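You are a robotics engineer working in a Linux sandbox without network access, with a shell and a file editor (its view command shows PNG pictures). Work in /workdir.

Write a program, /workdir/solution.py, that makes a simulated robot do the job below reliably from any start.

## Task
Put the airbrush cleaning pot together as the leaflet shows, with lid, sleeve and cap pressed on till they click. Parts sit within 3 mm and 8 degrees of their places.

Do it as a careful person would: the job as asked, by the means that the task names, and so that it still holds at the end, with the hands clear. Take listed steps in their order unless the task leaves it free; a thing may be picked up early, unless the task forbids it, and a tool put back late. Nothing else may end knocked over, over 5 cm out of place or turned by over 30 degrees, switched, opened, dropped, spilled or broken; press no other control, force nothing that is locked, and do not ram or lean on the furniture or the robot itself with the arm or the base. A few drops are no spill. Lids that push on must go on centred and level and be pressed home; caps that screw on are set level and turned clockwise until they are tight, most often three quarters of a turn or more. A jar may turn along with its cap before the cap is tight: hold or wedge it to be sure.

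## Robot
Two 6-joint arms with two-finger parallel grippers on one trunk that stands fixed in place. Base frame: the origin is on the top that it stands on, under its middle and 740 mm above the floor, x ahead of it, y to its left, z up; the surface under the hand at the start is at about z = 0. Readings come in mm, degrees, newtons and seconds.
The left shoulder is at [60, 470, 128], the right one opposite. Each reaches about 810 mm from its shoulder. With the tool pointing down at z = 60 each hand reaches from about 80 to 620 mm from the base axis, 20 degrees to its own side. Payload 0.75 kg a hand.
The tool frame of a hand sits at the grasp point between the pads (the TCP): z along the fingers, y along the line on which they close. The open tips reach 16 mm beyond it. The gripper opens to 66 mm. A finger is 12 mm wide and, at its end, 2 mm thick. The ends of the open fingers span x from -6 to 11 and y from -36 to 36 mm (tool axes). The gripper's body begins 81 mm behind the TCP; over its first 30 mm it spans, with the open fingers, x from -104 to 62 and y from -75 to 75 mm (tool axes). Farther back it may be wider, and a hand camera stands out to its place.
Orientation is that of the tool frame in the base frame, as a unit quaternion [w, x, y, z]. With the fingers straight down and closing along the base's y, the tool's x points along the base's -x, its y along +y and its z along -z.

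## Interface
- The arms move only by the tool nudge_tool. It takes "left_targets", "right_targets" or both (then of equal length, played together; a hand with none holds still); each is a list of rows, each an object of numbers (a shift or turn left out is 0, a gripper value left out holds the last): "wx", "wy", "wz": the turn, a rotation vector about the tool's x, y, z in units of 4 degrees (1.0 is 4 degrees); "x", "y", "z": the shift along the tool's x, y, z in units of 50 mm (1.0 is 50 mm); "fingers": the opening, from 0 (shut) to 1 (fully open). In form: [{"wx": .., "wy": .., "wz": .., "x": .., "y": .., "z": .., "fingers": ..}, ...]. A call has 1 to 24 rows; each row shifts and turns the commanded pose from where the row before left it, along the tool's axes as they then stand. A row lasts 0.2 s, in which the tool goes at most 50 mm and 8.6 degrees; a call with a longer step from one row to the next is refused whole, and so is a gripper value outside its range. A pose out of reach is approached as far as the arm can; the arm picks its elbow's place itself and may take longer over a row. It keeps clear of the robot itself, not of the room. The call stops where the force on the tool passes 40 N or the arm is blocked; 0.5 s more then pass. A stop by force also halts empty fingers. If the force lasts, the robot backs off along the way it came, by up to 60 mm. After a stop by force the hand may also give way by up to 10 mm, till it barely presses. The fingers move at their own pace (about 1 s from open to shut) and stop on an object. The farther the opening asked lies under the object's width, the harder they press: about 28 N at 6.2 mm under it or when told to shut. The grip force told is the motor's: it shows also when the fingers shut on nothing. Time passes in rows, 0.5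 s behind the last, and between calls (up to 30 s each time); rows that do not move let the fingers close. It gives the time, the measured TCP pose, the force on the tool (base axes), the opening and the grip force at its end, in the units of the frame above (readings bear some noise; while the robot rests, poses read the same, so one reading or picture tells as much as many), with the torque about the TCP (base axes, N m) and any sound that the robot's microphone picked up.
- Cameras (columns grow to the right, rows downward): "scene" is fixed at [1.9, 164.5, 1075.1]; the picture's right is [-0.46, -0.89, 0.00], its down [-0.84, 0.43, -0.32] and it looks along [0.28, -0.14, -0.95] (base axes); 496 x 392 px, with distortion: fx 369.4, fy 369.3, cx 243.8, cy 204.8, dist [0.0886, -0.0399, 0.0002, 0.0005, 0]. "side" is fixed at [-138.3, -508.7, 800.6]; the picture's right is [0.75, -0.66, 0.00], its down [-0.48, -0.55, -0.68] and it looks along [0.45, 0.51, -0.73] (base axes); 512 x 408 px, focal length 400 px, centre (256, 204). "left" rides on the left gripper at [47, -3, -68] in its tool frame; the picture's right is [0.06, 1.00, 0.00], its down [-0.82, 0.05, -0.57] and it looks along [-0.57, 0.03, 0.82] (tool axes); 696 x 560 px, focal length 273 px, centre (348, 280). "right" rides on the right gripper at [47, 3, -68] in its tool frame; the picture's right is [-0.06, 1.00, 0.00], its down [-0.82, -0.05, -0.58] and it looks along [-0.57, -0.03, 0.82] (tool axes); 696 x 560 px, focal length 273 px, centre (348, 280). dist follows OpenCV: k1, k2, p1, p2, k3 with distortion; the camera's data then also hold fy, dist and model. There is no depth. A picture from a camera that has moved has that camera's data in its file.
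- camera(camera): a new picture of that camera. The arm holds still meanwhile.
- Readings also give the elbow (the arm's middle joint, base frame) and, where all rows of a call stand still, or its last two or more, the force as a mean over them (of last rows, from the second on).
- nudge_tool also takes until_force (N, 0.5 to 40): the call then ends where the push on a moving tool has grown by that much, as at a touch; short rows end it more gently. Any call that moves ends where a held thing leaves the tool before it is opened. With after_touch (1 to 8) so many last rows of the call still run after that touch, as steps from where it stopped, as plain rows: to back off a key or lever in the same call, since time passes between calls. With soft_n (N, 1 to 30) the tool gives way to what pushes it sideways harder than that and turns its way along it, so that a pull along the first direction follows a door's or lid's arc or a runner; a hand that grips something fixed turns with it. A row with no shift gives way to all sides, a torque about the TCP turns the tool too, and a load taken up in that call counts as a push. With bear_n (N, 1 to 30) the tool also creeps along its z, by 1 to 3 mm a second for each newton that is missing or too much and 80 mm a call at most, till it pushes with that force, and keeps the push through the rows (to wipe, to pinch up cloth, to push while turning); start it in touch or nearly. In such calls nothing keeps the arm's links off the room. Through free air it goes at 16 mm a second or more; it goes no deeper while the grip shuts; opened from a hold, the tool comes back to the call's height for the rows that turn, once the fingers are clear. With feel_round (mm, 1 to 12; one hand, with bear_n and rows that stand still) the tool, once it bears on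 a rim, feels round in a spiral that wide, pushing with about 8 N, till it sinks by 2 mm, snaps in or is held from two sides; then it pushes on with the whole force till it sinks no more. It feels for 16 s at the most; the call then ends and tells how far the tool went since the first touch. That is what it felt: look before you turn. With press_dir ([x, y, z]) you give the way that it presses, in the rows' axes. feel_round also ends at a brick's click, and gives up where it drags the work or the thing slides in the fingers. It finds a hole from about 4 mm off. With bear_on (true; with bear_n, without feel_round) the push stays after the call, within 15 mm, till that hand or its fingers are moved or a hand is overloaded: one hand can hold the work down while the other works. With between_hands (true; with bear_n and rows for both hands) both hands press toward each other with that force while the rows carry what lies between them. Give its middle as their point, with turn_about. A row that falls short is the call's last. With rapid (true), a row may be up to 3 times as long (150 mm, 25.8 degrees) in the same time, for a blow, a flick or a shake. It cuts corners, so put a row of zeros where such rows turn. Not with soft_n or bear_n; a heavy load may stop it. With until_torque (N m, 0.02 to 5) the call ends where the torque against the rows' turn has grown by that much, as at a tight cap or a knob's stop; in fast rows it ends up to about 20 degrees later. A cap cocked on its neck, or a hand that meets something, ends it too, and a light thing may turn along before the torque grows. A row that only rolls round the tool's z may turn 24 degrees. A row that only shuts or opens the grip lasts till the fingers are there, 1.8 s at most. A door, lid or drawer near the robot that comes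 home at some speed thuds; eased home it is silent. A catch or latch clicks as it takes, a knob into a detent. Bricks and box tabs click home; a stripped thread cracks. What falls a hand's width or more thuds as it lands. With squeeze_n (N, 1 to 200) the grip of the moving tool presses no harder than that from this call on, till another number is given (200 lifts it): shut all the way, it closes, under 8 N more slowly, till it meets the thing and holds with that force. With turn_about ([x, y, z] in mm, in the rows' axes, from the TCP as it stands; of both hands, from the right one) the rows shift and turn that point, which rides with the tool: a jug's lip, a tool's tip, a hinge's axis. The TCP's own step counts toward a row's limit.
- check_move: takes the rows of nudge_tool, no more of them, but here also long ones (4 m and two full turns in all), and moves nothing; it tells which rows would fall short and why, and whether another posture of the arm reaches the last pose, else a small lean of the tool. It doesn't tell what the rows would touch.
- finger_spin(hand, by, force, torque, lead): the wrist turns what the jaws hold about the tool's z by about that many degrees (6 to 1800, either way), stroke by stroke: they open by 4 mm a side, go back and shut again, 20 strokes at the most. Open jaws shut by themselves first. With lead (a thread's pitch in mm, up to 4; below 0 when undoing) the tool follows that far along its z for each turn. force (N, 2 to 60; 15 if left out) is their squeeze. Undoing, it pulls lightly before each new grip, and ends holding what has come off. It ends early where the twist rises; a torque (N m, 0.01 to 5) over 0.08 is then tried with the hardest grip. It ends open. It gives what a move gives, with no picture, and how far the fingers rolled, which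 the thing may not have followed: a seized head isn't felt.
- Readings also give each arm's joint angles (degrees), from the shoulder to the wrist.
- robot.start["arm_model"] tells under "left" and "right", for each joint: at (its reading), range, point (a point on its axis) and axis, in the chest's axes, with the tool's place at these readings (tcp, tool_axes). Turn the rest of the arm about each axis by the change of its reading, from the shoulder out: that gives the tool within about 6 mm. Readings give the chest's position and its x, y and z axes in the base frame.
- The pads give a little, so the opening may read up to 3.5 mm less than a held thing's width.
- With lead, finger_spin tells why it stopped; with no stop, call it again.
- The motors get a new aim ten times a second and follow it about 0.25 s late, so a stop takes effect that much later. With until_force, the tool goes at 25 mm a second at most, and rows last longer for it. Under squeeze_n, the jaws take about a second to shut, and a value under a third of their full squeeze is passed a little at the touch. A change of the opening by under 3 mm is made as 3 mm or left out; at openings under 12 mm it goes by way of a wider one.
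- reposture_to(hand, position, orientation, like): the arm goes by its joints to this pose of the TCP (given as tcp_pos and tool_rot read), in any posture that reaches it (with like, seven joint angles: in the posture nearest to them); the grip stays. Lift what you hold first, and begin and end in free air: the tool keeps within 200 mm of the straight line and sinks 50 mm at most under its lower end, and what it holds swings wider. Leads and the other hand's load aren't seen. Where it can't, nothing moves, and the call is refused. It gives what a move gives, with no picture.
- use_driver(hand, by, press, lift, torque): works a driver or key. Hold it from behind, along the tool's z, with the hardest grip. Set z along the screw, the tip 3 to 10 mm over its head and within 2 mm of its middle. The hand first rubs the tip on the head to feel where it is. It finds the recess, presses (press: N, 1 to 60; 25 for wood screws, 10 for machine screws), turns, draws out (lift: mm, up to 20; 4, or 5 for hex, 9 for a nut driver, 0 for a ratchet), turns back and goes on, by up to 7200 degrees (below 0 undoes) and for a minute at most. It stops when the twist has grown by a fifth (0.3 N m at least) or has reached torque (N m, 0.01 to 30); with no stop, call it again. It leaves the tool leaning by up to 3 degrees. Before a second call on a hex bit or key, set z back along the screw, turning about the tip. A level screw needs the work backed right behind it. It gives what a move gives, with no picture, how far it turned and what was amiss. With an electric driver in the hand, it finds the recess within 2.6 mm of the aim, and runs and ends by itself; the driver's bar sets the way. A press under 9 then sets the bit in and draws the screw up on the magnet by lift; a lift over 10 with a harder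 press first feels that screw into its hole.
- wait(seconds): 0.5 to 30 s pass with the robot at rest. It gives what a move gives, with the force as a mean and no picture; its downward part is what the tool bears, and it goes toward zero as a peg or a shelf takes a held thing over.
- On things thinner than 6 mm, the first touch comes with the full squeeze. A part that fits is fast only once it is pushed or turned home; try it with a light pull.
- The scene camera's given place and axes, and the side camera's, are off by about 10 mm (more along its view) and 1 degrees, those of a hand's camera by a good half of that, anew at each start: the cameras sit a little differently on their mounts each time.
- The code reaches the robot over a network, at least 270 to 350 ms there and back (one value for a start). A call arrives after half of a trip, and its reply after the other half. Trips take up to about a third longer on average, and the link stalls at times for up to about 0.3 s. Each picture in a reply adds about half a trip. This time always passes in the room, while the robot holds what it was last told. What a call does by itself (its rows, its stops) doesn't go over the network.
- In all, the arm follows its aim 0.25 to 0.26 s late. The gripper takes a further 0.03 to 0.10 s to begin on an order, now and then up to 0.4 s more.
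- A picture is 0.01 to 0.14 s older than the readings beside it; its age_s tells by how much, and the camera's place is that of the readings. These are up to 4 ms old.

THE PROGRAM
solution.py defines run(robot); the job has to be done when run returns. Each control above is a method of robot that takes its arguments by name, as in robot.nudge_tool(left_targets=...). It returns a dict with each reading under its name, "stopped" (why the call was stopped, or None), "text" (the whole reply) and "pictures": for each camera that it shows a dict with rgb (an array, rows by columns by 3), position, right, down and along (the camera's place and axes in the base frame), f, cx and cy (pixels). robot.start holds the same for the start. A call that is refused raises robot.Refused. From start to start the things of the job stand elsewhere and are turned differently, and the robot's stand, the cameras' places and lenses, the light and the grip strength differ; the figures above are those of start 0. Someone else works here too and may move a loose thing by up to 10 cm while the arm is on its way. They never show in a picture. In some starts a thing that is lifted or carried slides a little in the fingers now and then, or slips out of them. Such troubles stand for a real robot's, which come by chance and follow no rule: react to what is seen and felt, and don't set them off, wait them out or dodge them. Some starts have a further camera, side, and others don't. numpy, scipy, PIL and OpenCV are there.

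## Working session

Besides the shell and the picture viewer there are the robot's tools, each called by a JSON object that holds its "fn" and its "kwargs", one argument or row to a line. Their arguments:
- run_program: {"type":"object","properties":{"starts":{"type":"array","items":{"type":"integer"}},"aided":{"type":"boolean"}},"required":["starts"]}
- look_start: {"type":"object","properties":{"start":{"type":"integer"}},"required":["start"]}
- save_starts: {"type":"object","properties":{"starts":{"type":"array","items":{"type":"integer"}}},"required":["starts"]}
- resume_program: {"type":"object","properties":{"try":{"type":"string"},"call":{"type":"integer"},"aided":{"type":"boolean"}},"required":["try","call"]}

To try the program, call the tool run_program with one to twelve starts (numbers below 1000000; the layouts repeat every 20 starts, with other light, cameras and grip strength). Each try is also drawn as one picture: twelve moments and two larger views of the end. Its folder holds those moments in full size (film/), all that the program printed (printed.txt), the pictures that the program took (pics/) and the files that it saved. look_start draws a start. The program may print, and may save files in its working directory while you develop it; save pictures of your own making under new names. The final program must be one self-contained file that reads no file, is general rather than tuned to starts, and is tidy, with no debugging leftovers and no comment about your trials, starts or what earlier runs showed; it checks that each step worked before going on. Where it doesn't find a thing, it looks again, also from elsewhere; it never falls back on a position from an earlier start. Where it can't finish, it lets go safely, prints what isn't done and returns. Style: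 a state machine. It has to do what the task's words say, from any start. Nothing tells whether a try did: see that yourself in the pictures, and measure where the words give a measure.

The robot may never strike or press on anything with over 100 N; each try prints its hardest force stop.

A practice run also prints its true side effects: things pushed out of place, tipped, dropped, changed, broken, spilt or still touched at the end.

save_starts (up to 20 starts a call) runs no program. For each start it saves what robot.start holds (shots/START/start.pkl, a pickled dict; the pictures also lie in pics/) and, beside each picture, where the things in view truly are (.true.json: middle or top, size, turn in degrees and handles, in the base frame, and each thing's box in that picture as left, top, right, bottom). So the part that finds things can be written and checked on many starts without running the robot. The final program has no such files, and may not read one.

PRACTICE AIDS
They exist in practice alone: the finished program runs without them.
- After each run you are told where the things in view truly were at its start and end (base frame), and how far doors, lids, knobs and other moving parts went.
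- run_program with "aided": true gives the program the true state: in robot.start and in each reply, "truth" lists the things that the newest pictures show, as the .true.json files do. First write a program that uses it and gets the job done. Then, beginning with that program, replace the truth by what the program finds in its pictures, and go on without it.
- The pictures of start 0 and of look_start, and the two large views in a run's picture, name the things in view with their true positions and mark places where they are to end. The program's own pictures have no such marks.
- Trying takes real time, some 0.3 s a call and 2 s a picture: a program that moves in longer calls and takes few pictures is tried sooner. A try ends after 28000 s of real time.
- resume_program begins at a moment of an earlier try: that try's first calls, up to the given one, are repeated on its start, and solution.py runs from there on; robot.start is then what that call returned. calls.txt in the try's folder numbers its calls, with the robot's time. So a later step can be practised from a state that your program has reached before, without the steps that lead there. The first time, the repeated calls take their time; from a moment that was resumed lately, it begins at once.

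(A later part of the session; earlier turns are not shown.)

```bash
cd /workdir && cat src/h_planning.py src/f_parts.py
```

```text
# ---------------------------------------------------------------------------- planning

def hand_points(rig, opening):
    """Points on the hand in tool axes, and the room that each one needs round it."""
    cuts = finger_cuts(opening)
    fingers = np.concatenate([np.linspace(cuts[:, index], cuts[:, index + 1], count, endpoint=False)
                              for index, count in enumerate((7, 2, 2, 2))])
    fingers = np.concatenate([fingers, (fingers[..., :2, :] + fingers[..., 2:, :]) / 2], -2).reshape(-1, 3)
    camera = rig.mount()[:3, 3]
    boxes = [((-30, 20, 4), (-76, 76, 11), (-100, -74, 2)),
             ((-112, -30, 5), (-25, 25, 4), (-138, -92, 2)),
             ((camera[0] - 9, camera[0] + 9, 2), (camera[1] - 9, camera[1] + 9, 2), (camera[2] - 16, camera[2] + 2, 2)),
             ((20, 62, 3), (-12, 12, 2), (-111, -84, 2)),
             ((-35, 35, 2), (-30, 30, 2), (-225, -115, 5))]
    points = np.vstack([fingers] + [list(itertools.product(*(np.linspace(*span) for span in box))) for box in boxes])
    return points, 1.2 + 0.055 * (FINGERTIPS[2] - points[:, 2])


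def leeway(chain, joints):
    """How far postures are from a joint's end, from a stretched elbow and from a straight wrist."""
    return np.minimum(joints - chain.low, chain.high - joints).min(-1), joints[..., 2] - chain.crook, joints[..., 4]


def strain(chain, joints):
    """How awkward postures are."""
    margin, bend, wrist = leeway(chain, joints)
    cost = (np.maximum(60 - bend, 0) / 18) ** 2 + (np.maximum(36 - wrist, 0) / 11) ** 2
    cost += (np.maximum(25 - margin, 0) / 12) ** 2 + (joints[..., 3] / 90) ** 2 + (joints[..., 5] / 200) ** 2
    return np.where((margin > 6) & (bend > 22) & (wrist > 14) & (np.abs(joints[..., 3]) < 135), cost, np.inf)


class Room:
    """All that the arms have to keep clear of."""

    MARGIN, HALF_WIDTH = 18.0, 600.0
    PEG, PEG_PLACE = Round([(6, 0), (6, 11)]), np.array([-69, -130, 0])

    def __init__(self, board, arms):
        self.board, self.arms, self.places = board, arms, {}

    def other(self, arm):
        return self.arms[1 - self.arms.index(arm)]

    def others(self, *without):
        """The opaque parts, with their poses."""
        return [(part, place) for part, place in self.places.items() if part not in without + (JAR,)]

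    def move_pot(self, lid, joined):
        """Gives the lid a new pose, and takes along what is joined to it."""
        change = lid @ inverse(self.places[LID])
        for part in {JAR, *joined}:
            self.places[part] = change @ self.places[part]
        self.places[LID] = lid

    def distance(self, points, arm, without=()):
        """About how far points are from the top, the walls, the leaflet, the trunk, the parts and the other arm."""
        distance = np.min([points[:, 2] - BOARD_Z * (self.board.beyond(points) < 10),
                           self.PEG.distance(apply(inverse(self.board.frame), points) - self.PEG_PLACE),
                           self.board.before_leaflet(points), self.HALF_WIDTH - np.abs(points[:, 1]),
                           np.hypot(points[:, 0], points[:, 1]) - 55], 0)
        for part, place in self.places.items():
            if part not in without:
                near = np.abs(points - apply(place, part.middle)).max(1) < part.radius + part.height / 2 + 40
                distance[near] = np.minimum(distance[near], part.distance(apply(inverse(place), points[near])))
        other = self.other(arm)
        if other in without:
            return distance
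        elbow, wrist, tool = other.chain.links(other.joints)
        balls = [(apply(tool, EZ * -15), 55), (apply(tool, np.array([-15, 0, -100])), 115)]
        for centre, radius in balls + [(centre, 65) for centre in np.linspace(wrist, elbow, 4)]:
            distance = np.minimum(distance, size(points - centre) - radius)
        return distance

    def clearance(self, arm, joints, opening, without=(), load=None):
        """The room to spare in each of these postures; load is a part with its pose in the hand."""
        points, room = hand_points(arm.rig, opening)
        if load:
            carried = apply(load[1], load[0].skin[::3])
            points, room = np.vstack([points, carried]), np.r_[room, np.full(len(carried), 6.0)]
        elbow, wrist, _ = arm.chain.links(joints, arm.rig.values[:13])
        points = np.concatenate([apply(arm.rig.tool(joints), points), np.linspace(wrist, elbow, 6, axis=1),
                                 arm.chain.corner(joints)[:, None]], 1)
        distance = self.distance(points.reshape(-1, 3), arm, without).reshape(points.shape[:2])
        return (distance - np.r_[room, np.full(6, 50), 25]).min(1)

    def costs(self, arm, tools, opening, without=()):
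        """How ill each pose suits the arm; infinite if it is out of reach or touches something."""
        joints = arm.rig.joints(tools)
        costs = strain(arm.chain, joints)
        corners = apply(tools, hand_points(arm.rig, opening)[0][::9])
        costs[corners[..., 2].min(-1) < 1] = np.inf
        for offset in (inverse(tool) @ tools for tool in arm.shunned):
            costs += 3 * (size(offset[:, :3, 3]) < 60) * (size(turn_of(offset[:, :3, :3])) < 25)
        open_ = np.isfinite(costs)
        if open_.any():
            spare = self.clearance(arm, joints[open_], opening, without)
            costs[open_] += np.where(spare > 0, 1.5 / (1 + spare), np.inf)
        return costs

    def route(self, arm, target, load=None):
        """Joint readings that lead to a pose: straight if the way is free, else up, across in a bow, and down."""
        rig, start = arm.rig, arm.tool
        best, best_spare = None, -np.inf
        bows = np.array([(0, 0, 0), (50, 0, 0), (0, 70 * arm.way, 0), (0, 0, 50), (100, 0, 0), (-50, 0, 0), (0, 0, 100)])
        for bow, rise in itertools.product(bows, (-np.inf, -40, 0, 25, 50, 80, 120)):
            level = max(start[2, 3], target[2, 3]) + rise
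            up, down = (self.upward(rig, end, level) for end in (start, target))
            across = self.level_way(rig, up[-1], down[-1], bow)
            rising, crossing, sinking = (self.clearance(arm, leg, arm.opening, load=load) for leg in (up, across, down))
            wanted = np.full(len(across), self.MARGIN)
            for end, spare in ((start, rising[0]), (target, sinking[0])):
                away = np.array([np.dot(gap(tool, end), (1, 2)) for tool in rig.tool(across)])
                wanted = np.minimum(wanted, min(spare, self.MARGIN) + 0.15 * away)
            ease = self.ease(rig, across)
            spare = min((crossing - wanted).min(), 2 * (ease.min() - min(ease[0], ease[-1], 0)),
                        *(leg.min() - min(leg[0], 2) for leg in (rising, sinking)))
            if spare > best_spare:
                best, best_spare = [*up[4::4], *across[::4], *down[::-4]], spare
            if spare > -1:
                break
        if best_spare < -12:
            arm.shunned.append(target)
            raise Trouble(f"the {arm.side} arm has no free way")
        return [joints for joints, before in zip(best, [arm.joints] * 2 + best) if np.abs(joints - before).max() > 0.01]

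    @staticmethod
    def ease(rig, joints):
        """Above zero for postures that the arm can pass through."""
        return np.min(np.transpose(leeway(rig.chain, joints)) - (4, 14, 8), -1)

    def upward(self, rig, tool, level):
        """Nine postures that lift the tool to a level, or as far toward it as the arm goes."""
        for rise in np.linspace(max(level - tool[2, 3], 0), 0, 7):
            joints = rig.joints(shifted(tool, np.linspace(0, EZ * rise, 9)))
            if self.ease(rig, joints).min() > 0:
                break
        return joints

    @staticmethod
    def level_way(rig, first, last, bow):
        """Postures from one to another, by the joints, but with this bow in place of the sag that they give."""
        tools = rig.tool(np.linspace(first, last, 9))
        length = sum(max(np.array(gap(*pair)) / (33, 6.4)) for pair in zip(tools, tools[1:])) + size(bow) / 33
        shares = np.linspace(0, 1, 4 * int(length + 1) + 1)[:, None]
        joints = first + shares * (last - first)
        tools = rig.tool(joints)
        sag = np.maximum(np.linspace(tools[0, 2, 3], tools[-1, 2, 3], len(joints)) - tools[:, 2, 3], 0)
        joints[:, :3] = rig.joints(shifted(tools, sag[:, None] * EZ + np.sin(np.pi * shares) * bow))[:, :3]
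        return joints

    def viewpoint(self, arms, point, distance, lean=0.0, unlike=(), through=()):
        """An arm and a pose from which its camera shows a point well, from another side than the given views."""
        azimuths, leans = np.meshgrid(np.arange(0, 360, 15), np.arange(-30, 60, 10))
        aimed = pose(point, hand_axes(azimuths.ravel(), leans.ravel()))
        options = []
        for arm, farther in itertools.product(arms, (0, 40, 90, 150)):
            tools = aimed @ pose((-8, 0, 68 - distance - farther))
            eyes = (tools @ arm.rig.mount())[:, :3, 3]
            costs = self.costs(arm, tools, OPEN + 24) + ((leans.ravel() - lean) / 20) ** 2 + farther / 30
            costs += np.abs(arm.rig.joints(tools) - arm.joints).max(1) / 150
            for view in unlike:
                costs += 5 * (unit(eyes - point) @ unit(view.camera[:3, 3] - point)) ** 2
            lines = np.linspace(point, eyes, 25, axis=1)[:, 4:]
            other = self.other(arm)
            for part, place in [*self.places.items(), (Hand(other.opening), other.tool)]:
                costs += 6 * (part.distance(apply(inverse(place), lines)).min(1) < 4) * (part not in through)
            options.append((costs.min(), arm, tools[costs.argmin()]))
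        cost, arm, tool = min(options, key=lambda option: option[0])
        if np.isinf(cost):
            raise Trouble("no arm can look there")
        return arm, tool

    def free_spots(self, part):
        """Up to three places on the board, well apart, with the most room round them for a part."""
        spots = apply(self.board.frame, level_grid((0, 0), self.board.HALF - part.radius - 25, 15, 0).reshape(-1, 3))
        taken = [(apply(self.board.frame, self.PEG_PLACE), 6)]
        taken += [(apply(place, other.middle), max(other.radius, other.height / 2))
                  for other, place in self.places.items() if other is not part]
        room = np.min([size((spots - middle)[:, :2]) - radius for middle, radius in taken], 0).clip(0, 110)
        worth = np.where(room > part.radius + 25, room - size(spots[:, :2] - (290, 0)) / 6, -np.inf)
        chosen = []
        while len(chosen) < 3 and np.isfinite(worth.max()):
            chosen.append(spots[worth.argmax()])
            worth[size(spots - chosen[-1]) < 130] = -np.inf
        return chosen

    def press_pose(self, part, top, opening):
        """An arm, a pose in which it presses on a point of a part, and the point of its tool that does so."""
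        azimuths = heading(self.places[part][:3, 0]) + np.arange(0, 360, 180 if part is REST else 10)
        azimuths, leans = (grid.ravel() for grid in np.meshgrid(azimuths, (0, 8, -8, 15, -15, 22, -22, 30)))
        tips = FINGERTIPS + 4 * np.sign(leans)[:, None] * EX
        tools = pose(top, hand_axes(azimuths, leans)) @ pose(-tips)
        options = []
        for arm in self.arms:
            costs = self.costs(arm, tools, opening, (part, JAR, LID, *self.arms))
            costs += self.costs(arm, shifted(tools, EZ * 35), OPEN, self.arms)
            costs += (leans / 10) ** 2 + np.abs(arm.rig.joints(tools) - arm.joints).max(1) / 100
            options.append((costs.min(), arm, tools[costs.argmin()], tips[costs.argmin()]))
        cost, *choice = min(options, key=lambda option: option[0])
        if np.isinf(cost):
            raise Trouble(f"no arm can press on the {part.name}")
        return choice


@dataclass
class Handling:
    """How a part is held, and how it goes into its seat."""

    base: Part          # what it is fitted to
    seat: tuple         # where it comes to sit, in the base's axes
    entry: float        # how far above that it meets the seat's rim
    clear: float        # from how far above that on it is free of everything
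    grip: float         # the height on its axis at which the fingers take it
    width: float        # its width there
    opening: float      # the fingers' opening on the way to it and from it
    squeeze: float      # the force of the grip, N
    coax: float         # the most force with which it is pushed over the rim, N
    stops: tuple        # the tilts at which it may be laid down on the way
    press: tuple        # the height at which it is pressed home, and the fingers' opening for that
    soft: bool = False  # whether the grip flattens it
    clicks: bool = False

    def grasp(self, azimuth, lean, depth):
        """The tool's pose in the part's axes, with the fingertips that far past the axis."""
        return pose(EZ * self.grip, hand_axes(azimuth, lean)) @ pose(np.multiply.outer(depth, EZ) - FINGERTIPS)


STEPS = {LID: Handling(JAR, (0, 0, 80), 10, 10, 20.2, 30.8, 44, 28, 10, (0,), (LID_TOP, 0), clicks=True),
         SLEEVE: Handling(LID, (HOLE_X, 0, LID_TOP - 9), 9, 9, 18, 18.8, 32, 16, 14, (90,), (27, 12), True, True),
         REST: Handling(LID, (SOCKET_X, 0, LID_TOP), 14, 14, 26, 11.4, 28, 28, 18, (90,), (71.5, 19)),
         FELT: Handling(LID, (0, 0, LID_TOP), 11, 11, 18, 24.2, 34, 10, 10, (0, 90), (20, 8), soft=True),
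         CAP: Handling(LID, (0, 0, LID_TOP), 11, 20, 14, 38.7, 51, 24, 18, (0, 90), (24, 0), clicks=True)}


class Plan:
    """The arm that takes a part from one pose to another, with its grasp and the tool's pose at the goal."""

    LEANS = np.array([0, 10, 20, 28, 35, 42, 48, 54, 60, 66, -12, -25, -50, -58, 78, 90, 105, 120, 135, 150])
    DEPTHS = np.array([5, 2.5, 0.5, -1.5])

    def __init__(self, room, part, place, goals, extra=0.0):
        """Goals are poses of the part that would all do, each at its extra cost.

        A round part's axes are spun so that the fingers close along its y.
        """
        step, self.cost, self.origin, self.aside = STEPS[part], np.inf, place, False
        azimuths = np.arange(0, 360, 180 if part is REST else 10)
        for arm, (index, lean) in itertools.product(room.arms, enumerate(self.LEANS)):
            for depth in self.DEPTHS:
                grasps = step.grasp(azimuths, lean, depth)
                picks = place @ grasps
                costs = (picks[:, 2, 1] / 0.12) ** 2 + (lean / 28) ** 2 + (5 - depth) / 3
                costs += (lean < 0) * (12 if part is REST else 2)
                costs[(picks[:, 2, 2] > -0.6) | (costs > self.cost)] = np.inf
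                useful = np.flatnonzero(np.isfinite(costs))
                if not len(useful):
                    break
                costs = costs[useful] + room.costs(arm, picks[useful], step.opening, room.arms)
                before = self.cost
                for grasp, cost in self.choices(part, grasps[useful], costs):
                    total = cost + extra + np.max([room.costs(arm, goals @ grasp, opening, (part, *room.arms))
                                                   for opening in (step.width + 1, step.opening)], 0)
                    if total.min() < self.cost:
                        self.cost, self.arm, self.grasp, self.goal = total.min(), arm, grasp, goals[total.argmin()]
                if self.cost < before:
                    break
        if np.isfinite(self.cost) and not part.symmetry:
            spin = pose(axes=about(2, heading(self.grasp[:3, 1]) - 90))
            self.origin, self.goal, self.grasp = place @ spin, self.goal @ spin, inverse(spin) @ self.grasp

    @staticmethod
    def choices(part, grasps, costs):
        """The grasps worth trying at the goal: for a round part one is as good there as another."""
        order = np.argsort(costs)[:12 if part.symmetry else 1]
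        return [(grasps[index], costs[index]) for index in order if np.isfinite(costs[index])]

    def turn_back(self):
        """Gives the goal up, and makes the place that the part was taken from its goal."""
        self.arm.shunned.append(self.goal @ self.grasp)
        self.goal, self.aside = self.origin, True


def make_plan(room, part, seats):
    """A plan that takes the part to its seat or, if no grasp does, to a place on the board from which one does."""
    origin = room.places[part]
    plan = Plan(room, part, origin, seats)
    if plan.cost < 16:
        return plan
    stops, onward = [], []
    for spot, tilt in itertools.product(room.free_spots(part), STEPS[part].stops):
        for yaw in range(0, 360, 30) if tilt or part.symmetry else [0]:
            room.places[part] = stop = part.lying(spot, yaw, tilt)
            cost = Plan(room, part, stop, seats).cost
            if np.isfinite(cost):
                spins = [0] if part.symmetry else np.arange(0, 360, 10)
                stops += list(stop @ pose(axes=about(2, spins)))
                onward += [cost + 4] * len(spins)
    room.places[part] = origin
    if stops:
        relay = Plan(room, part, origin, np.array(stops), np.array(onward))
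        relay.aside = True
        plan = relay if relay.cost < plan.cost + 4 else plan
    if np.isinf(plan.cost):
        raise Trouble(f"no grasp takes the {part.name} to its place")
    return plan


# ---------------------------------------------------------------------------- the parts' shapes

class Round:
    """A turned solid, or a hole, from its (radius, height) profile.  Sharp rings show even against the part itself."""

    def __init__(self, profile, x=0.0, hollow=False, sharp=()):
        self.radii, self.heights = np.array(profile, float).T
        self.centre, self.hollow = x * EX, hollow
        rings = []
        for index, (radius, height) in enumerate(profile):
            axes = about(2, np.linspace(0, 360, int(16 + 1.8 * radius), endpoint=False))
            rings.append(np.c_[self.centre + axes[..., 0] * radius + EZ * height, axes[..., 1],
                               np.full(len(axes), index in sharp)])
        self.rings = np.vstack(rings)

    def distance(self, points):
        height = points[..., 2]
        beside = np.hypot(points[..., 0] - self.centre[0], points[..., 1]) - np.interp(height, self.heights, self.radii)
        return np.maximum(beside, np.maximum(self.heights[0] - height, height - self.heights[-1]))

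    def edges(self, eye):
        """Rows of point (3), tangent (3) and sharpness: the rings, and the flanks as the eye sees them."""
        if self.hollow:
            return self.rings
        heights = np.linspace(self.heights[0], self.heights[-1], 4 + int(np.ptp(self.heights) / 3))[1:-1]
        radii = np.interp(heights, self.heights, self.radii)
        spread = np.degrees(np.arccos(np.minimum(radii / (size((eye - self.centre)[:2]) + 1e-6), 1)))
        flanks = [np.c_[self.centre + about(2, heading(eye - self.centre) + way * spread)[..., 0] * radii[:, None]
                        + EZ * heights[:, None], np.tile([0, 0, 1, 0], (len(heights), 1))] for way in (-1, 1)]
        return np.vstack([self.rings] + flanks)


class Block:
    """A box, or a square hole.  If sharp, its top edges show even against the part itself."""

    def __init__(self, half, low, high, x=0.0, y=0.0, hollow=False, sharp=False):
        self.centre, self.half = np.array([x, y, (low + high) / 2]), np.array([*half, (high - low) / 2])
        self.hollow = hollow
        lines = []
        for axis, first, second in itertools.product(range(3), (-1, 1), (-1, 1)):
            for share in np.linspace(-1, 1, 4 + int(self.half[axis] / 1.4))[1:-1]:
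                corner = np.roll([share, first, second], axis)
                lines.append(np.r_[self.centre + corner * self.half, np.eye(3)[axis], sharp and corner[2] == 1])
        self.lines = np.array(lines)

    def distance(self, points):
        beyond = np.abs(points - self.centre) - self.half
        return np.maximum(np.maximum(beyond[..., 0], beyond[..., 1]), beyond[..., 2])

    def edges(self, eye):
        return self.lines


class Part:
    """A part's shape in its own axes: the origin under its middle and z up, as it sits in the finished pot."""

    ALONG_RAY = np.r_[0.6, 1.2, np.arange(2, 60, 1.7)][:, None]

    def __init__(self, name, pieces, tilts, tones, symmetry=0):
        """It can lie at the tilts about its y axis; tones bound its colour; symmetry is its period, 0 if round."""
        self.name, self.pieces, self.tilts, self.symmetry = name, pieces, tilts, symmetry
        self.tones = np.array(tones, np.float32).T
        self.skin = np.vstack([piece.edges(EX * 500)[:, :3] for piece in pieces if not piece.hollow])
        self.height, self.radius = self.skin[:, 2].max(), size(self.skin[:, :2]).max()
        self.middle = EZ * self.height / 2

    def distance(self, points):
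        """About how far points lie outside the part; below zero within it."""
        distance = np.inf
        for piece in self.pieces:
            own = piece.distance(points)
            distance = np.maximum(distance, -own) if piece.hollow else np.minimum(distance, own)
        return distance

    def likeness(self, view):
        """How well each pixel's colour suits the part, from 0 to 1."""
        low, high = self.tones
        return np.clip(np.minimum(view.tones - low, high - view.tones) / (0.05, 0.1, 0.15) + 0.5, 0, 1).prod(2, np.float32)

    def lying(self, place, yaw, tilt):
        """Its pose when it rests on a level top with its middle over this place."""
        tipped = about(1, tilt)
        rise = -((self.skin - self.middle) @ tipped[2]).min()
        return pose(place + EZ * rise, about(2, yaw) @ tipped) @ pose(-self.middle)

    def outline(self, eye):
        """Points and tangents of the edges that show from the eye."""
        edges = np.vstack([piece.edges(eye) for piece in self.pieces])
        rays = unit(eye - edges[:, :3])[:, None]
        hidden = self.distance(edges[:, None, :3] + self.ALONG_RAY * rays).min(1) < -0.08
        backed = self.distance(edges[:, None, :3] - self.ALONG_RAY * rays).min(1) < -0.02
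        edges = edges[~hidden & ((edges[:, 6] > 0) | ~backed)]
        return edges[:, :3], edges[:, 3:6]


class Squashed(Part):
    """A soft part as the fingers flatten it, to a share of its width along its y axis."""

    def __init__(self, part, share):
        vars(self).update(vars(part))
        self.whole, self.scale = part, np.array([1, share, 1])

    def distance(self, points):
        return self.whole.distance(points / self.scale)

    def outline(self, eye):
        return [values * self.scale for values in self.whole.outline(eye / self.scale)]


class Assembly(Part):
    """A part as one shape with the parts that sit in it; the members' poses are given in its axes."""

    def __init__(self, part, members):
        vars(self).update(vars(part))
        self.members = members

    def distance(self, points):
        return np.min([part.distance(apply(inverse(place), points)) for part, place in self.members], 0)

    def outline(self, eye):
        outlines = [np.hstack([apply(place, points), tangents @ place[:3, :3].T]) for part, place in self.members
                    for points, tangents in [part.outline(apply(inverse(place), eye))]]
        edges = np.vstack(outlines)
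        rays = edges[:, None, :3] + self.ALONG_RAY * unit(eye - edges[:, :3])[:, None]
        edges = edges[self.distance(rays).min(1) > -0.08]
        return edges[:, :3], edges[:, 3:]


class Hand:
    """A gripper's shape, for what it hides from the other arm's camera."""

    BODY = [Block((26, 76), -100, -74, -5), Block((42, 25), -138, -92, -71), Block((36, 32), -260, -100),
            Block((12, 12), -111, -58, 50)]

    def __init__(self, opening):
        self.opening = opening

    def distance(self, points):
        fingers = np.maximum(finger_distance(points, self.opening), -100 - points[..., 2])
        return np.min([fingers] + [block.distance(points) for block in self.BODY], 0)


LID_TOP, COLLAR_TOP, SOCKET_TOP, SOCKET_X, HOLE_X = 14.0, 25.0, 28.0, -32.0, 31.5
JAR = Part("jar", [Round([(44, 0), (44, 90)])], (0,), [(-0.17, -0.045), (0.0, 0.27), (-0.45, 0.15)])
LID = Part("lid", [Round([(48.4, 0), (48.4, 12.5), (46.9, LID_TOP)]),
                   Round([(15.4, LID_TOP - 1), (15.4, 23.8), (14.2, COLLAR_TOP)]),
                   Block((7.5, 7.5), LID_TOP - 1, SOCKET_TOP, SOCKET_X, sharp=True),
                   Round([(12.7, LID_TOP), (12.7, COLLAR_TOP)], hollow=True, sharp=[1]),
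                   Block((4.7, 4.7), LID_TOP, SOCKET_TOP, SOCKET_X, hollow=True, sharp=True),
                   Round([(6.9, 10), (6.9, LID_TOP)], HOLE_X, hollow=True, sharp=[1])],
           (0,), [(-0.3, 0.0), (0.15, 0.55), (-9, -0.45)], 360)
SLEEVE = Part("sleeve", [Round([(5.4, 0), (6.65, 1.5), (6.65, 9.5)]),
                         Round([(9.4, 9), (9.4, 26.2), (8.6, 27)], sharp=[0])],
              (0, 90, 180), [(0.5, 9), (-9, 9), (-9, 0)])
REST = Part("rest", [Block((4.35, 4.4), 0, 15), Block((5.7, 5.75), 14.2, 53), Block((5.75, 12.55), 52, 56.3),
                     Block((5.7, 2.1), 55, 71.5, y=10.45), Block((5.7, 2.1), 55, 71.5, y=-10.45)],
            (90,), [(-0.36, -0.13), (0.2, 0.6), (-1.2, 0.2)], 180)
FELT = Part("felt", [Round([(11.3, 0), (12.1, 0.8), (12.1, 19.2), (11.3, 20)])],
            (0, 90), [(-0.28, -0.06), (0.1, 0.42), (0.0, 9)])
CAP = Part("cap", [Round([(19.35, 0), (19.35, 22.5), (17.9, 24)])], (0, 90), [(-9, -0.33), (0.5, 9), (-9, 9)])
```

```bash
cd /workdir && cat src/e_arm.py src/c_camera.py
```

```text
# ---------------------------------------------------------------------------- moving the arms

class Trouble(Exception):
    """A step has not worked."""


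class Link:
    """The robot, with its latest readings and a count of the clicks that it has heard."""

    def __init__(self, robot):
        self.robot, self.reply, self.clicks = robot, robot.start, 0

    def call(self, control, **arguments):
        try:
            reply = getattr(self.robot, control)(**arguments)
        except self.robot.Refused as refusal:
            raise Trouble(f"{control} was refused: {refusal}") from refusal
        called(control, arguments, reply)  # DEV
        if "time" in reply:
            self.reply = reply
        heard = " ".join(line for line in reply["text"].splitlines() if line.startswith("heard"))
        self.clicks += "snap" in heard or "click" in heard
        return reply

    def picture(self, camera):
        return self.call("camera", camera=camera)["pictures"][camera]


class Arm:
    """Moves one arm to true poses, making up for the droop and the friction of its joints."""

    FRICTION = np.array([0.19, 0.92, 0.42, 0.14, 0.21, 0.21])
    STIFFNESS = np.radians([140, 230, 270, 64, 130, 15]) * 1000
    DROOP = np.array([0.0, 1.3, 0.7, 0.0, 0.0, 0.0]) / 500

    def __init__(self, link, side):
        self.link, self.side, self.way = link, side, 1 if side == "left" else -1
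        self.rig = Rig(link.reply, side)
        self.chain = self.rig.chain
        self.play = np.zeros(6)
        self.aim = self.joints - self.droop(self.joints)
        self.shunned = []  # poses that have led to trouble

    @property
    def joints(self):
        return self.chain.joints(read_pose(self.link.reply, self.side))

    @property
    def tool(self):
        return self.rig.tool(self.joints)

    @property
    def camera(self):
        return self.rig.camera(self.joints)

    @property
    def opening(self):
        return self.link.reply[self.side + "_grip_width"]

    @property
    def force(self):
        return np.array(self.link.reply[self.side + "_wrist_force"])

    def droop(self, joints):
        elbow, _, tool = self.chain.links(joints)
        lever = size(tool[:2, 3] - self.chain.shoulder[:2])
        return self.DROOP * (0, lever, lever - (elbow - self.chain.shoulder) @ about(2, joints[0])[:, 0], 0, 0, 0)

    def look(self):
        return View(self.link.picture(self.side), self.rig, self.opening)

    def send(self, aims, pace=1.0, pause=0):
        """Leads the command through these joint angles."""
        path = [self.aim]
        for aim in aims:
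            probes = self.chain.tool(np.linspace(path[-1], aim, 9))
            steps = np.array([gap(*pair) for pair in zip(probes, probes[1:])]).max(0) * 8
            path += list(np.linspace(path[-1], aim, 1 + max(1, int(np.ceil(max(steps / (36, 7)) / pace))))[1:])
        path += path[-1:] * pause
        rows = rows_along(self.chain.tool(np.array(path)))
        for first in range(0, len(rows), 24):
            reply = self.link.call("nudge_tool", **{self.side + "_targets": rows[first:first + 24]})
            if reply["stopped"]:
                self.shunned.append(self.rig.tool(path[-1]))
                self.play = np.zeros(6)
                self.aim = self.joints - self.droop(self.joints)
                raise Trouble(f"the {self.side} arm was stopped: {reply['stopped']}")
        self.aim = path[-1]

    def follow(self, path, pace=1.0, pause=1):
        """Moves in free air through these joint readings."""
        aims, last, play = [], self.joints, self.play
        for joints in path:
            way = np.clip((joints - last) / 0.06, -1, 1)
            play = play + np.abs(way) * (np.sign(way) * self.FRICTION - play)
            aims.append(joints - self.droop(joints) + play)
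            step, last = joints - last, joints
        self.send(aims, pace, pause)
        wound = np.clip(self.aim + self.droop(self.joints) - self.joints, -self.FRICTION, self.FRICTION)
        self.play = np.where(np.abs(step) > 1.0, np.sign(step) * self.FRICTION, wound)
        self.aim = self.joints - self.droop(self.joints) + self.play

    def line(self, target, pace=1.0, pause=1):
        """Moves the tool straight to a pose."""
        start = self.tool
        count = 1 + int(max(np.array(gap(start, target)) / (15, 6)))
        self.follow(self.rig.joints(between(start, target, np.arange(1, count + 1) / count)), pace, pause)

    def settle(self, target, point=FINGERTIPS, within=(0.5, 0.5, 1.0), tries=8):
        """Corrects until a point of the tool is where it would be at the target pose.  Returns the miss."""
        for left in range(tries, -1, -1):
            tool = self.tool
            miss = apply(target, point) - apply(tool, point)
            twist = turn_of(target[:3, :3] @ tool[:3, :3].T)
            if not left or size(miss / within) < 1 and size(twist) < 1.0:
                return miss
            slopes = self.chain.jacobian(self.joints, point)
            if size(twist) > 0.8:
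                step = np.linalg.solve(slopes, np.r_[miss, twist])
            else:
                step = np.r_[np.linalg.solve(slopes[:3, :3], miss), 0, 0, 0]
            self.follow([self.joints + step], pause=0)

    def lower(self, target, point, rim):
        """Lets a point of the tool sink, plumb and in small steps, to where it is at the target pose.

        It lingers above the height of a rim until it is well centred, and ends early where it is held up.
        """
        goal, lag = apply(target, point), 0.0
        sinking = np.linalg.solve(self.chain.jacobian(self.joints, point), np.r_[-EZ, 0, 0, 0])
        winding = 0.7 * self.FRICTION * np.clip(sinking / 0.06, -1, 1)
        self.send([self.aim + np.where(self.play * winding < winding ** 2, winding - self.play, 0)], 0.3)
        miss = goal - apply(self.tool, point)
        DEVS["trace"] = [np.r_[-miss, 0, 0]]  # DEV
        for _ in range(90):
            height = -miss[2]
            if height < 0.3 or lag > (4 if height < rim + 1.5 else 22):
                break
            step = 0.1 if rim + 0.6 < height < rim + 3 and size(miss[:2]) > 0.45 else 1.0
            twist = turn_of(target[:3, :3] @ self.tool[:3, :3].T)
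            wish = np.r_[0.4 * miss[:2], -step, 0.2 * twist]
            self.send([self.aim + np.linalg.solve(self.chain.jacobian(self.joints, point), wish)])
            miss = goal - apply(self.tool, point)
            lag = 0.0 if -miss[2] < rim + 1.5 <= height else max(0.0, lag + step - height - miss[2])
            DEVS["trace"].append(np.r_[-miss, step, lag])  # DEV
        devdump(dict(trace=DEVS["trace"], rim=rim, joints=self.joints), "t%d.pkl" % DEVS["n"])  # DEV
        self.play = self.aim + self.droop(self.joints) - self.joints

    def relax(self):
        """Unwinds the joints, which creep on for as long as they strain against their friction."""
        self.play = np.zeros(6)
        self.send([self.joints - self.droop(self.joints)], 0.4)

    def fingers(self, opening, squeeze=200):
        self.link.call("nudge_tool", **{self.side + "_targets": [{"fingers": min(opening / OPEN, 1)}]}, squeeze_n=squeeze)

    def push(self, point, forces, enough):
        """Pushes a point of the tool straight down, ever harder until it is enough, and eases off again.

        Each joint is wound up by as much as it gives under its share of the force, so the hand does not slide.
        """
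        joints = self.joints
        slack = joints - self.droop(joints)
        winding = -np.degrees(self.chain.jacobian(joints, point)[2]) / self.STIFFNESS
        for force in forces:
            self.send([slack + force * winding], 0.2, pause=2)
            log("     push", force, self.force, self.joints - joints, self.link.clicks)  # DEV
            if enough() or size(self.force) > 35:
                break
        self.relax()

# ---------------------------------------------------------------------------- hand cameras

BOARD_Z = 12.0
WOOD = np.float32([200, 158, 102])  # the colour that each camera is balanced to show the board in
OPEN = 66.0
FINGERTIPS = np.array([2.5, 0.0, 15.8])
# One finger in tool axes, y counted from its pad: three edges of its outline, and convex pieces that cover it.
FINGER_EDGES = [((13.9, 14.06, -12.57), (7.85, 1.17, 17.29), 14, 0.0, 0.92),
                ((5.14, -0.03, 15.8), (-1.68, -0.08, 15.72), 8, 0.2, 0.8),
                ((-1.68, -0.08, 15.72), (-17.47, 4.36, -27.6), 24, 0.05, 1.0)]
FINGER_CUTS = [(15.9, -1.8, 7.0, -0.1, 1.6), (-12.6, -12.2, 14.2, 2.6, 14.4), (-30.0, -18.8, 19.5, 4.4, 20.0),
               (-48.0, -26.0, 28.0, 5.5, 25.0), (-74.0, -27.0, 22.0, 5.5, 27.0)]


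def finger_cuts(opening):
    """Corners of the fingers' cross-sections: finger x section x corner x 3."""
    return np.array([[[(x, way * (opening / 2 + y), z) for x in (x0, x1) for y in (y0, y1)]
                      for z, x0, x1, y0, y1 in FINGER_CUTS] for way in (-1, 1)])


def finger_distance(points, opening):
    """About how far points, in tool axes, lie outside the fingers."""
    x, y, z = points[..., 0], np.abs(points[..., 1]) - opening / 2, points[..., 2]
    heights, *limits = np.array(FINGER_CUTS[::-1]).T
    x0, x1, y0, y1 = (np.interp(z, heights, limit) for limit in limits)
    return np.max([x0 - x, x - x1, y0 - y, y - y1, z - heights[-1]], 0)


def sample(image, pixels):
    """The image's values at pixel places of any shape."""
    count = pixels.size // 2
    flat = np.zeros((count // 512 + 1, 512, 2), np.float32)
    flat.reshape(-1, 2)[:count] = pixels.reshape(-1, 2)
    values = cv2.remap(image, flat, None, cv2.INTER_LINEAR, borderMode=cv2.BORDER_REPLICATE)
    return values.reshape((-1,) + image.shape[2:])[:count].reshape(pixels.shape[:-1] + image.shape[2:])


def blur(image, width):
    return cv2.GaussianBlur(image, (0, 0), width)


class Lens:
    def __init__(self, picture):
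        self.focal = np.array([picture["f"], picture.get("fy", picture["f"])])
        self.centre = np.array([picture["cx"], picture["cy"]]) - 0.5
        self.matrix = np.array([[self.focal[0], 0, self.centre[0]], [0, self.focal[1], self.centre[1]], [0, 0, 1]])
        self.distortion = np.asarray(picture.get("dist", np.zeros(5)), float)

    def pixels(self, points):
        """Pixels of points given in the camera's axes."""
        flat = points[..., :2] / np.maximum(points[..., 2:], 2.0)
        if self.distortion.any():
            square = np.minimum(np.sum(flat ** 2, -1, keepdims=True), 1.5)
            flat = flat * (1 + self.distortion[0] * square + self.distortion[1] * square ** 2)
        return flat * self.focal + self.centre

    def rays(self, pixels):
        flat = (pixels - self.centre) / self.focal
        if self.distortion.any():
            flat = cv2.undistortPoints(pixels.reshape(-1, 1, 2).astype(float), self.matrix, self.distortion)
        return np.concatenate([flat.reshape(pixels.shape), np.ones(pixels.shape[:-1] + (1,))], -1)


class Rig:
    """What is known of one arm and its camera: the chain's fit (13), the hand's shift (3), the camera's turn (3)."""

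    SPREAD = np.array([1.2, 1.0, 1.0, 2.5, 2.0, 2.0, 1.5, 1.5, 1.5, 0.4, 0.4, 0.6, 0.6] + [0.6] * 3 + [0.25] * 3)

    def __init__(self, start, side):
        self.side = side
        self.chain = Chain(start, side)
        self.told_mount = inverse(read_pose(start, side)) @ camera_pose(start["pictures"][side])
        self.finger_mount = self.told_mount
        self.values = np.zeros(len(self.SPREAD))
        self.gains, self.wood = np.ones(3, np.float32), np.log(WOOD + 8)

    def tool(self, joints, values=None):
        """The tool's true pose at these joint readings."""
        values = self.values if values is None else values
        return self.chain.tool(joints, values[:13]) @ pose(values[13:16])

    def joints(self, tool):
        """The joint readings at which the tool truly has this pose."""
        return self.chain.joints(tool @ pose(-self.values[13:16]), self.values[:13])

    def mount(self, values=None):
        """The camera's pose in the tool's axes."""
        values = self.values if values is None else values
        return pose(FINGERTIPS, turn(values[16:])) @ pose(-FINGERTIPS) @ self.finger_mount

    def camera(self, joints, values=None):
        return self.tool(joints, values) @ self.mount(values)

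    def fit_readings(self, readings, pictures):
        """Finds where the pictures' data put the camera on the hand; a single reading is too noisy for that."""
        mounts = inverse(np.array(readings)) @ np.array([camera_pose(picture) for picture in pictures])
        self.told_mount = pose(mounts[:, :3, 3].mean(0), Rotation.from_matrix(mounts[:, :3, :3]).mean().as_matrix())

    def fit_fingers(self, views):
        """Finds the camera's true place on the hand from the outline of the open fingers."""
        lens = views[0].lens
        grey = blur(np.mean([view.rgb.mean(2) for view in views], 0), 0.8)
        points, tangents = [], []
        for way, (first, last, count, low, high) in itertools.product((-1, 1), FINGER_EDGES):
            first, last = ((np.array(end) + EY * OPEN / 2) * (1, way, 1) for end in (first, last))
            points += list(first + np.linspace(low, high, count)[:, None] * (last - first))
            tangents += [way * (last - first)] * count
        points, tangents = np.array(points), unit(np.array(tangents))

        def mount_at(change):
            return pose(self.told_mount[:3, 3] + change[:3], turn(change[3:]) @ self.told_mount[:3, :3])

        def outline(change):
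            return outline_pixels(lens, inverse(mount_at(change)), points, tangents)

        normals = outline(np.zeros(6))[1]
        shifts = np.array(list(itertools.product(np.arange(-21, 22, 1.5), repeat=3)))
        pixels = lens.pixels(apply(inverse(self.told_mount), points - shifts[:, None]))
        shade = np.log(grey + 15)
        contrast = np.clip(sample(shade, pixels + 3 * normals) - sample(shade, pixels - 3 * normals), -0.5, 0.7)
        change = np.r_[shifts[contrast.mean(1).argmax()], 0, 0, 0]
        hold = 0.3 / np.array([8, 8, 8, 0.5, 0.5, 0.5])
        for reach in (8, 5, 3, 2, 2):
            pixels, normals = outline(change)
            steps = np.arange(-reach - 0.75, reach + 0.8, 0.25)
            profile = sample(grey, pixels[:, None] + steps[:, None] * normals[:, None])
            offsets, strength = peak(profile[:, 6:] - profile[:, :-6], steps[3:-3])
            slopes = np.array([np.sum((outline(change + step)[0] - pixels) * normals, 1) / 0.01
                               for step in np.eye(6) * 0.01]).T
            change = change + robust_step(slopes, offsets, strength > 8, reach / 5, hold, -change)
        self.finger_mount = mount_at(change)
        return np.median(np.abs(offsets)) < 0.5


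def outline_pixels(lens, frame, points, tangents):
    """Pixels of an outline's points, and its normals there; frame leads into the camera's axes."""
    pixels = lens.pixels(apply(frame, points))
    along = unit(lens.pixels(apply(frame, points + 0.01 * tangents)) - pixels)
    return pixels, along[:, ::-1] * (-1, 1)


def peak(scores, steps):
    """Place and height of each row's highest peak."""
    best = scores.max(1)
    near = np.abs(steps - steps[scores.argmax(1), None]) < 1.8
    weights = np.clip(scores - 0.6 * best[:, None], 0, None) * near + 1e-9
    return (weights * steps).sum(1) / weights.sum(1), best


def robust_step(slopes, misses, weights, scale, hold, pull):
    """The least-squares step that discounts outliers; hold ties each unknown to its entry of pull."""
    step = np.zeros(slopes.shape[1])
    for softness in (4, 2, 1, 1):
        trust = weights / (1 + ((misses - slopes @ step) / (scale * softness)) ** 2)
        normal = slopes.T @ (slopes * trust[:, None]) + np.diag(hold ** 2)
        step = np.linalg.solve(normal, slopes.T @ (misses * trust) + hold ** 2 * pull)
    return step


class View:
    """A picture, and where the camera truly was when it took it."""

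    def __init__(self, picture, rig=None, opening=OPEN):
        self.rig, self.opening = rig, opening
        self.rgb = np.float32(picture["rgb"]) * (rig.gains if rig else 1)
        self.burnt = picture["rgb"].max(2) > 250
        self.lens = Lens(picture)
        self.told = camera_pose(picture)
        self.joints = rig.chain.joints(self.told @ inverse(rig.told_mount)) if rig else None
        self.jitter, self.screens = np.zeros(6), []

    @property
    def camera(self):
        if not self.rig:
            return self.told
        camera = self.rig.camera(self.joints)
        return pose(camera[:3, 3] + self.jitter[:3], turn(self.jitter[3:]) @ camera[:3, :3])

    @property
    def tool(self):
        return self.camera @ inverse(self.rig.mount())

    def correct(self, change):
        """Moves the camera, and with it all that the picture shows."""
        camera, unjittered = change @ self.camera, self.rig.camera(self.joints)
        self.jitter = np.r_[camera[:3, 3] - unjittered[:3, 3], turn_of(camera[:3, :3] @ unjittered[:3, :3].T)]

    def pixels(self, points):
        return self.lens.pixels(apply(inverse(self.camera), points))

    def on_level(self, pixels, height=BOARD_Z):
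        """Where the pixels' rays meet a level plane."""
        camera = self.camera
        rays = self.lens.rays(pixels) @ camera[:3, :3].T
        return camera[:3, 3] + rays * (height - camera[2, 3]) / np.minimum(rays[..., 2:], -0.05)

    def clear(self, margin=3):
        """Mask of the pixels that the hand's own fingers leave free."""
        mask = np.ones(self.rgb.shape[:2], np.uint8)
        if self.rig:
            for cuts in self.lens.pixels(apply(inverse(self.rig.mount()), finger_cuts(self.opening))):
                for piece in zip(cuts[:-1], cuts[1:]):
                    cv2.fillConvexPoly(mask, cv2.convexHull(np.round(np.vstack(piece)).astype(np.int32)), 0)
        return cv2.erode(mask, np.ones((2 * margin + 1,) * 2, np.uint8), borderValue=0)

    def shows(self, points, others=()):
        """Which points lie in the picture, hidden neither by the fingers nor by a (shape, pose) of others or screens."""
        camera = self.camera
        local = apply(inverse(camera), points)
        pixels = self.lens.pixels(local)
        shown = (local[:, 2] > 15) & (pixels > 5).all(1) & (pixels < np.array(self.rgb.shape[1::-1]) - 6).all(1)
        steps = np.minimum(np.arange(10, 112, 2.5), size(local)[:, None] - 2)
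        rays = apply(self.rig.mount(), (unit(local)[:, None] * steps[..., None]).reshape(-1, 3))
        shown &= finger_distance(rays, self.opening).reshape(steps.shape).min(1) > 1.0
        rays = points[:, None] + np.arange(1.5, 110, 2.5)[:, None] * unit(camera[:3, 3] - points)[:, None]
        for part, place in [*others, *self.screens]:
            shown &= part.distance(apply(inverse(place), rays)).min(1) > 0.4
        return shown

    @cached_property
    def tones(self):
        """Each pixel's redness, blueness and lightness, compared with the board's."""
        shades = np.log(blur(self.rgb, 0.7) + 8)
        wood = (self.wood() > 0) & ~self.burnt
        if wood.sum() > 4000:
            self.rig.wood = np.median(shades[wood][::7], 0)
        return (shades - self.rig.wood) @ np.array([[1, 0, 0], [-1, -1, 1], [0, 1, 0]], np.float32)

    def wood(self):
        """Mask of the pixels that show the board, with its paint specks."""
        red, green, blue = np.moveaxis(blur(self.rgb, 1.5) + 4, -1, 0)
        other = (blue > 0.7 * red) | (red < 90) | (green < 0.55 * red)
        _, labels, stats, _ = cv2.connectedComponentsWithStats(other.astype(np.uint8))
        speck = (stats[:, cv2.CC_STAT_AREA] < 500)[labels] & (green > 75)
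        return cv2.erode((~other | speck).astype(np.uint8) & self.clear(), np.ones((7, 7), np.uint8))
```

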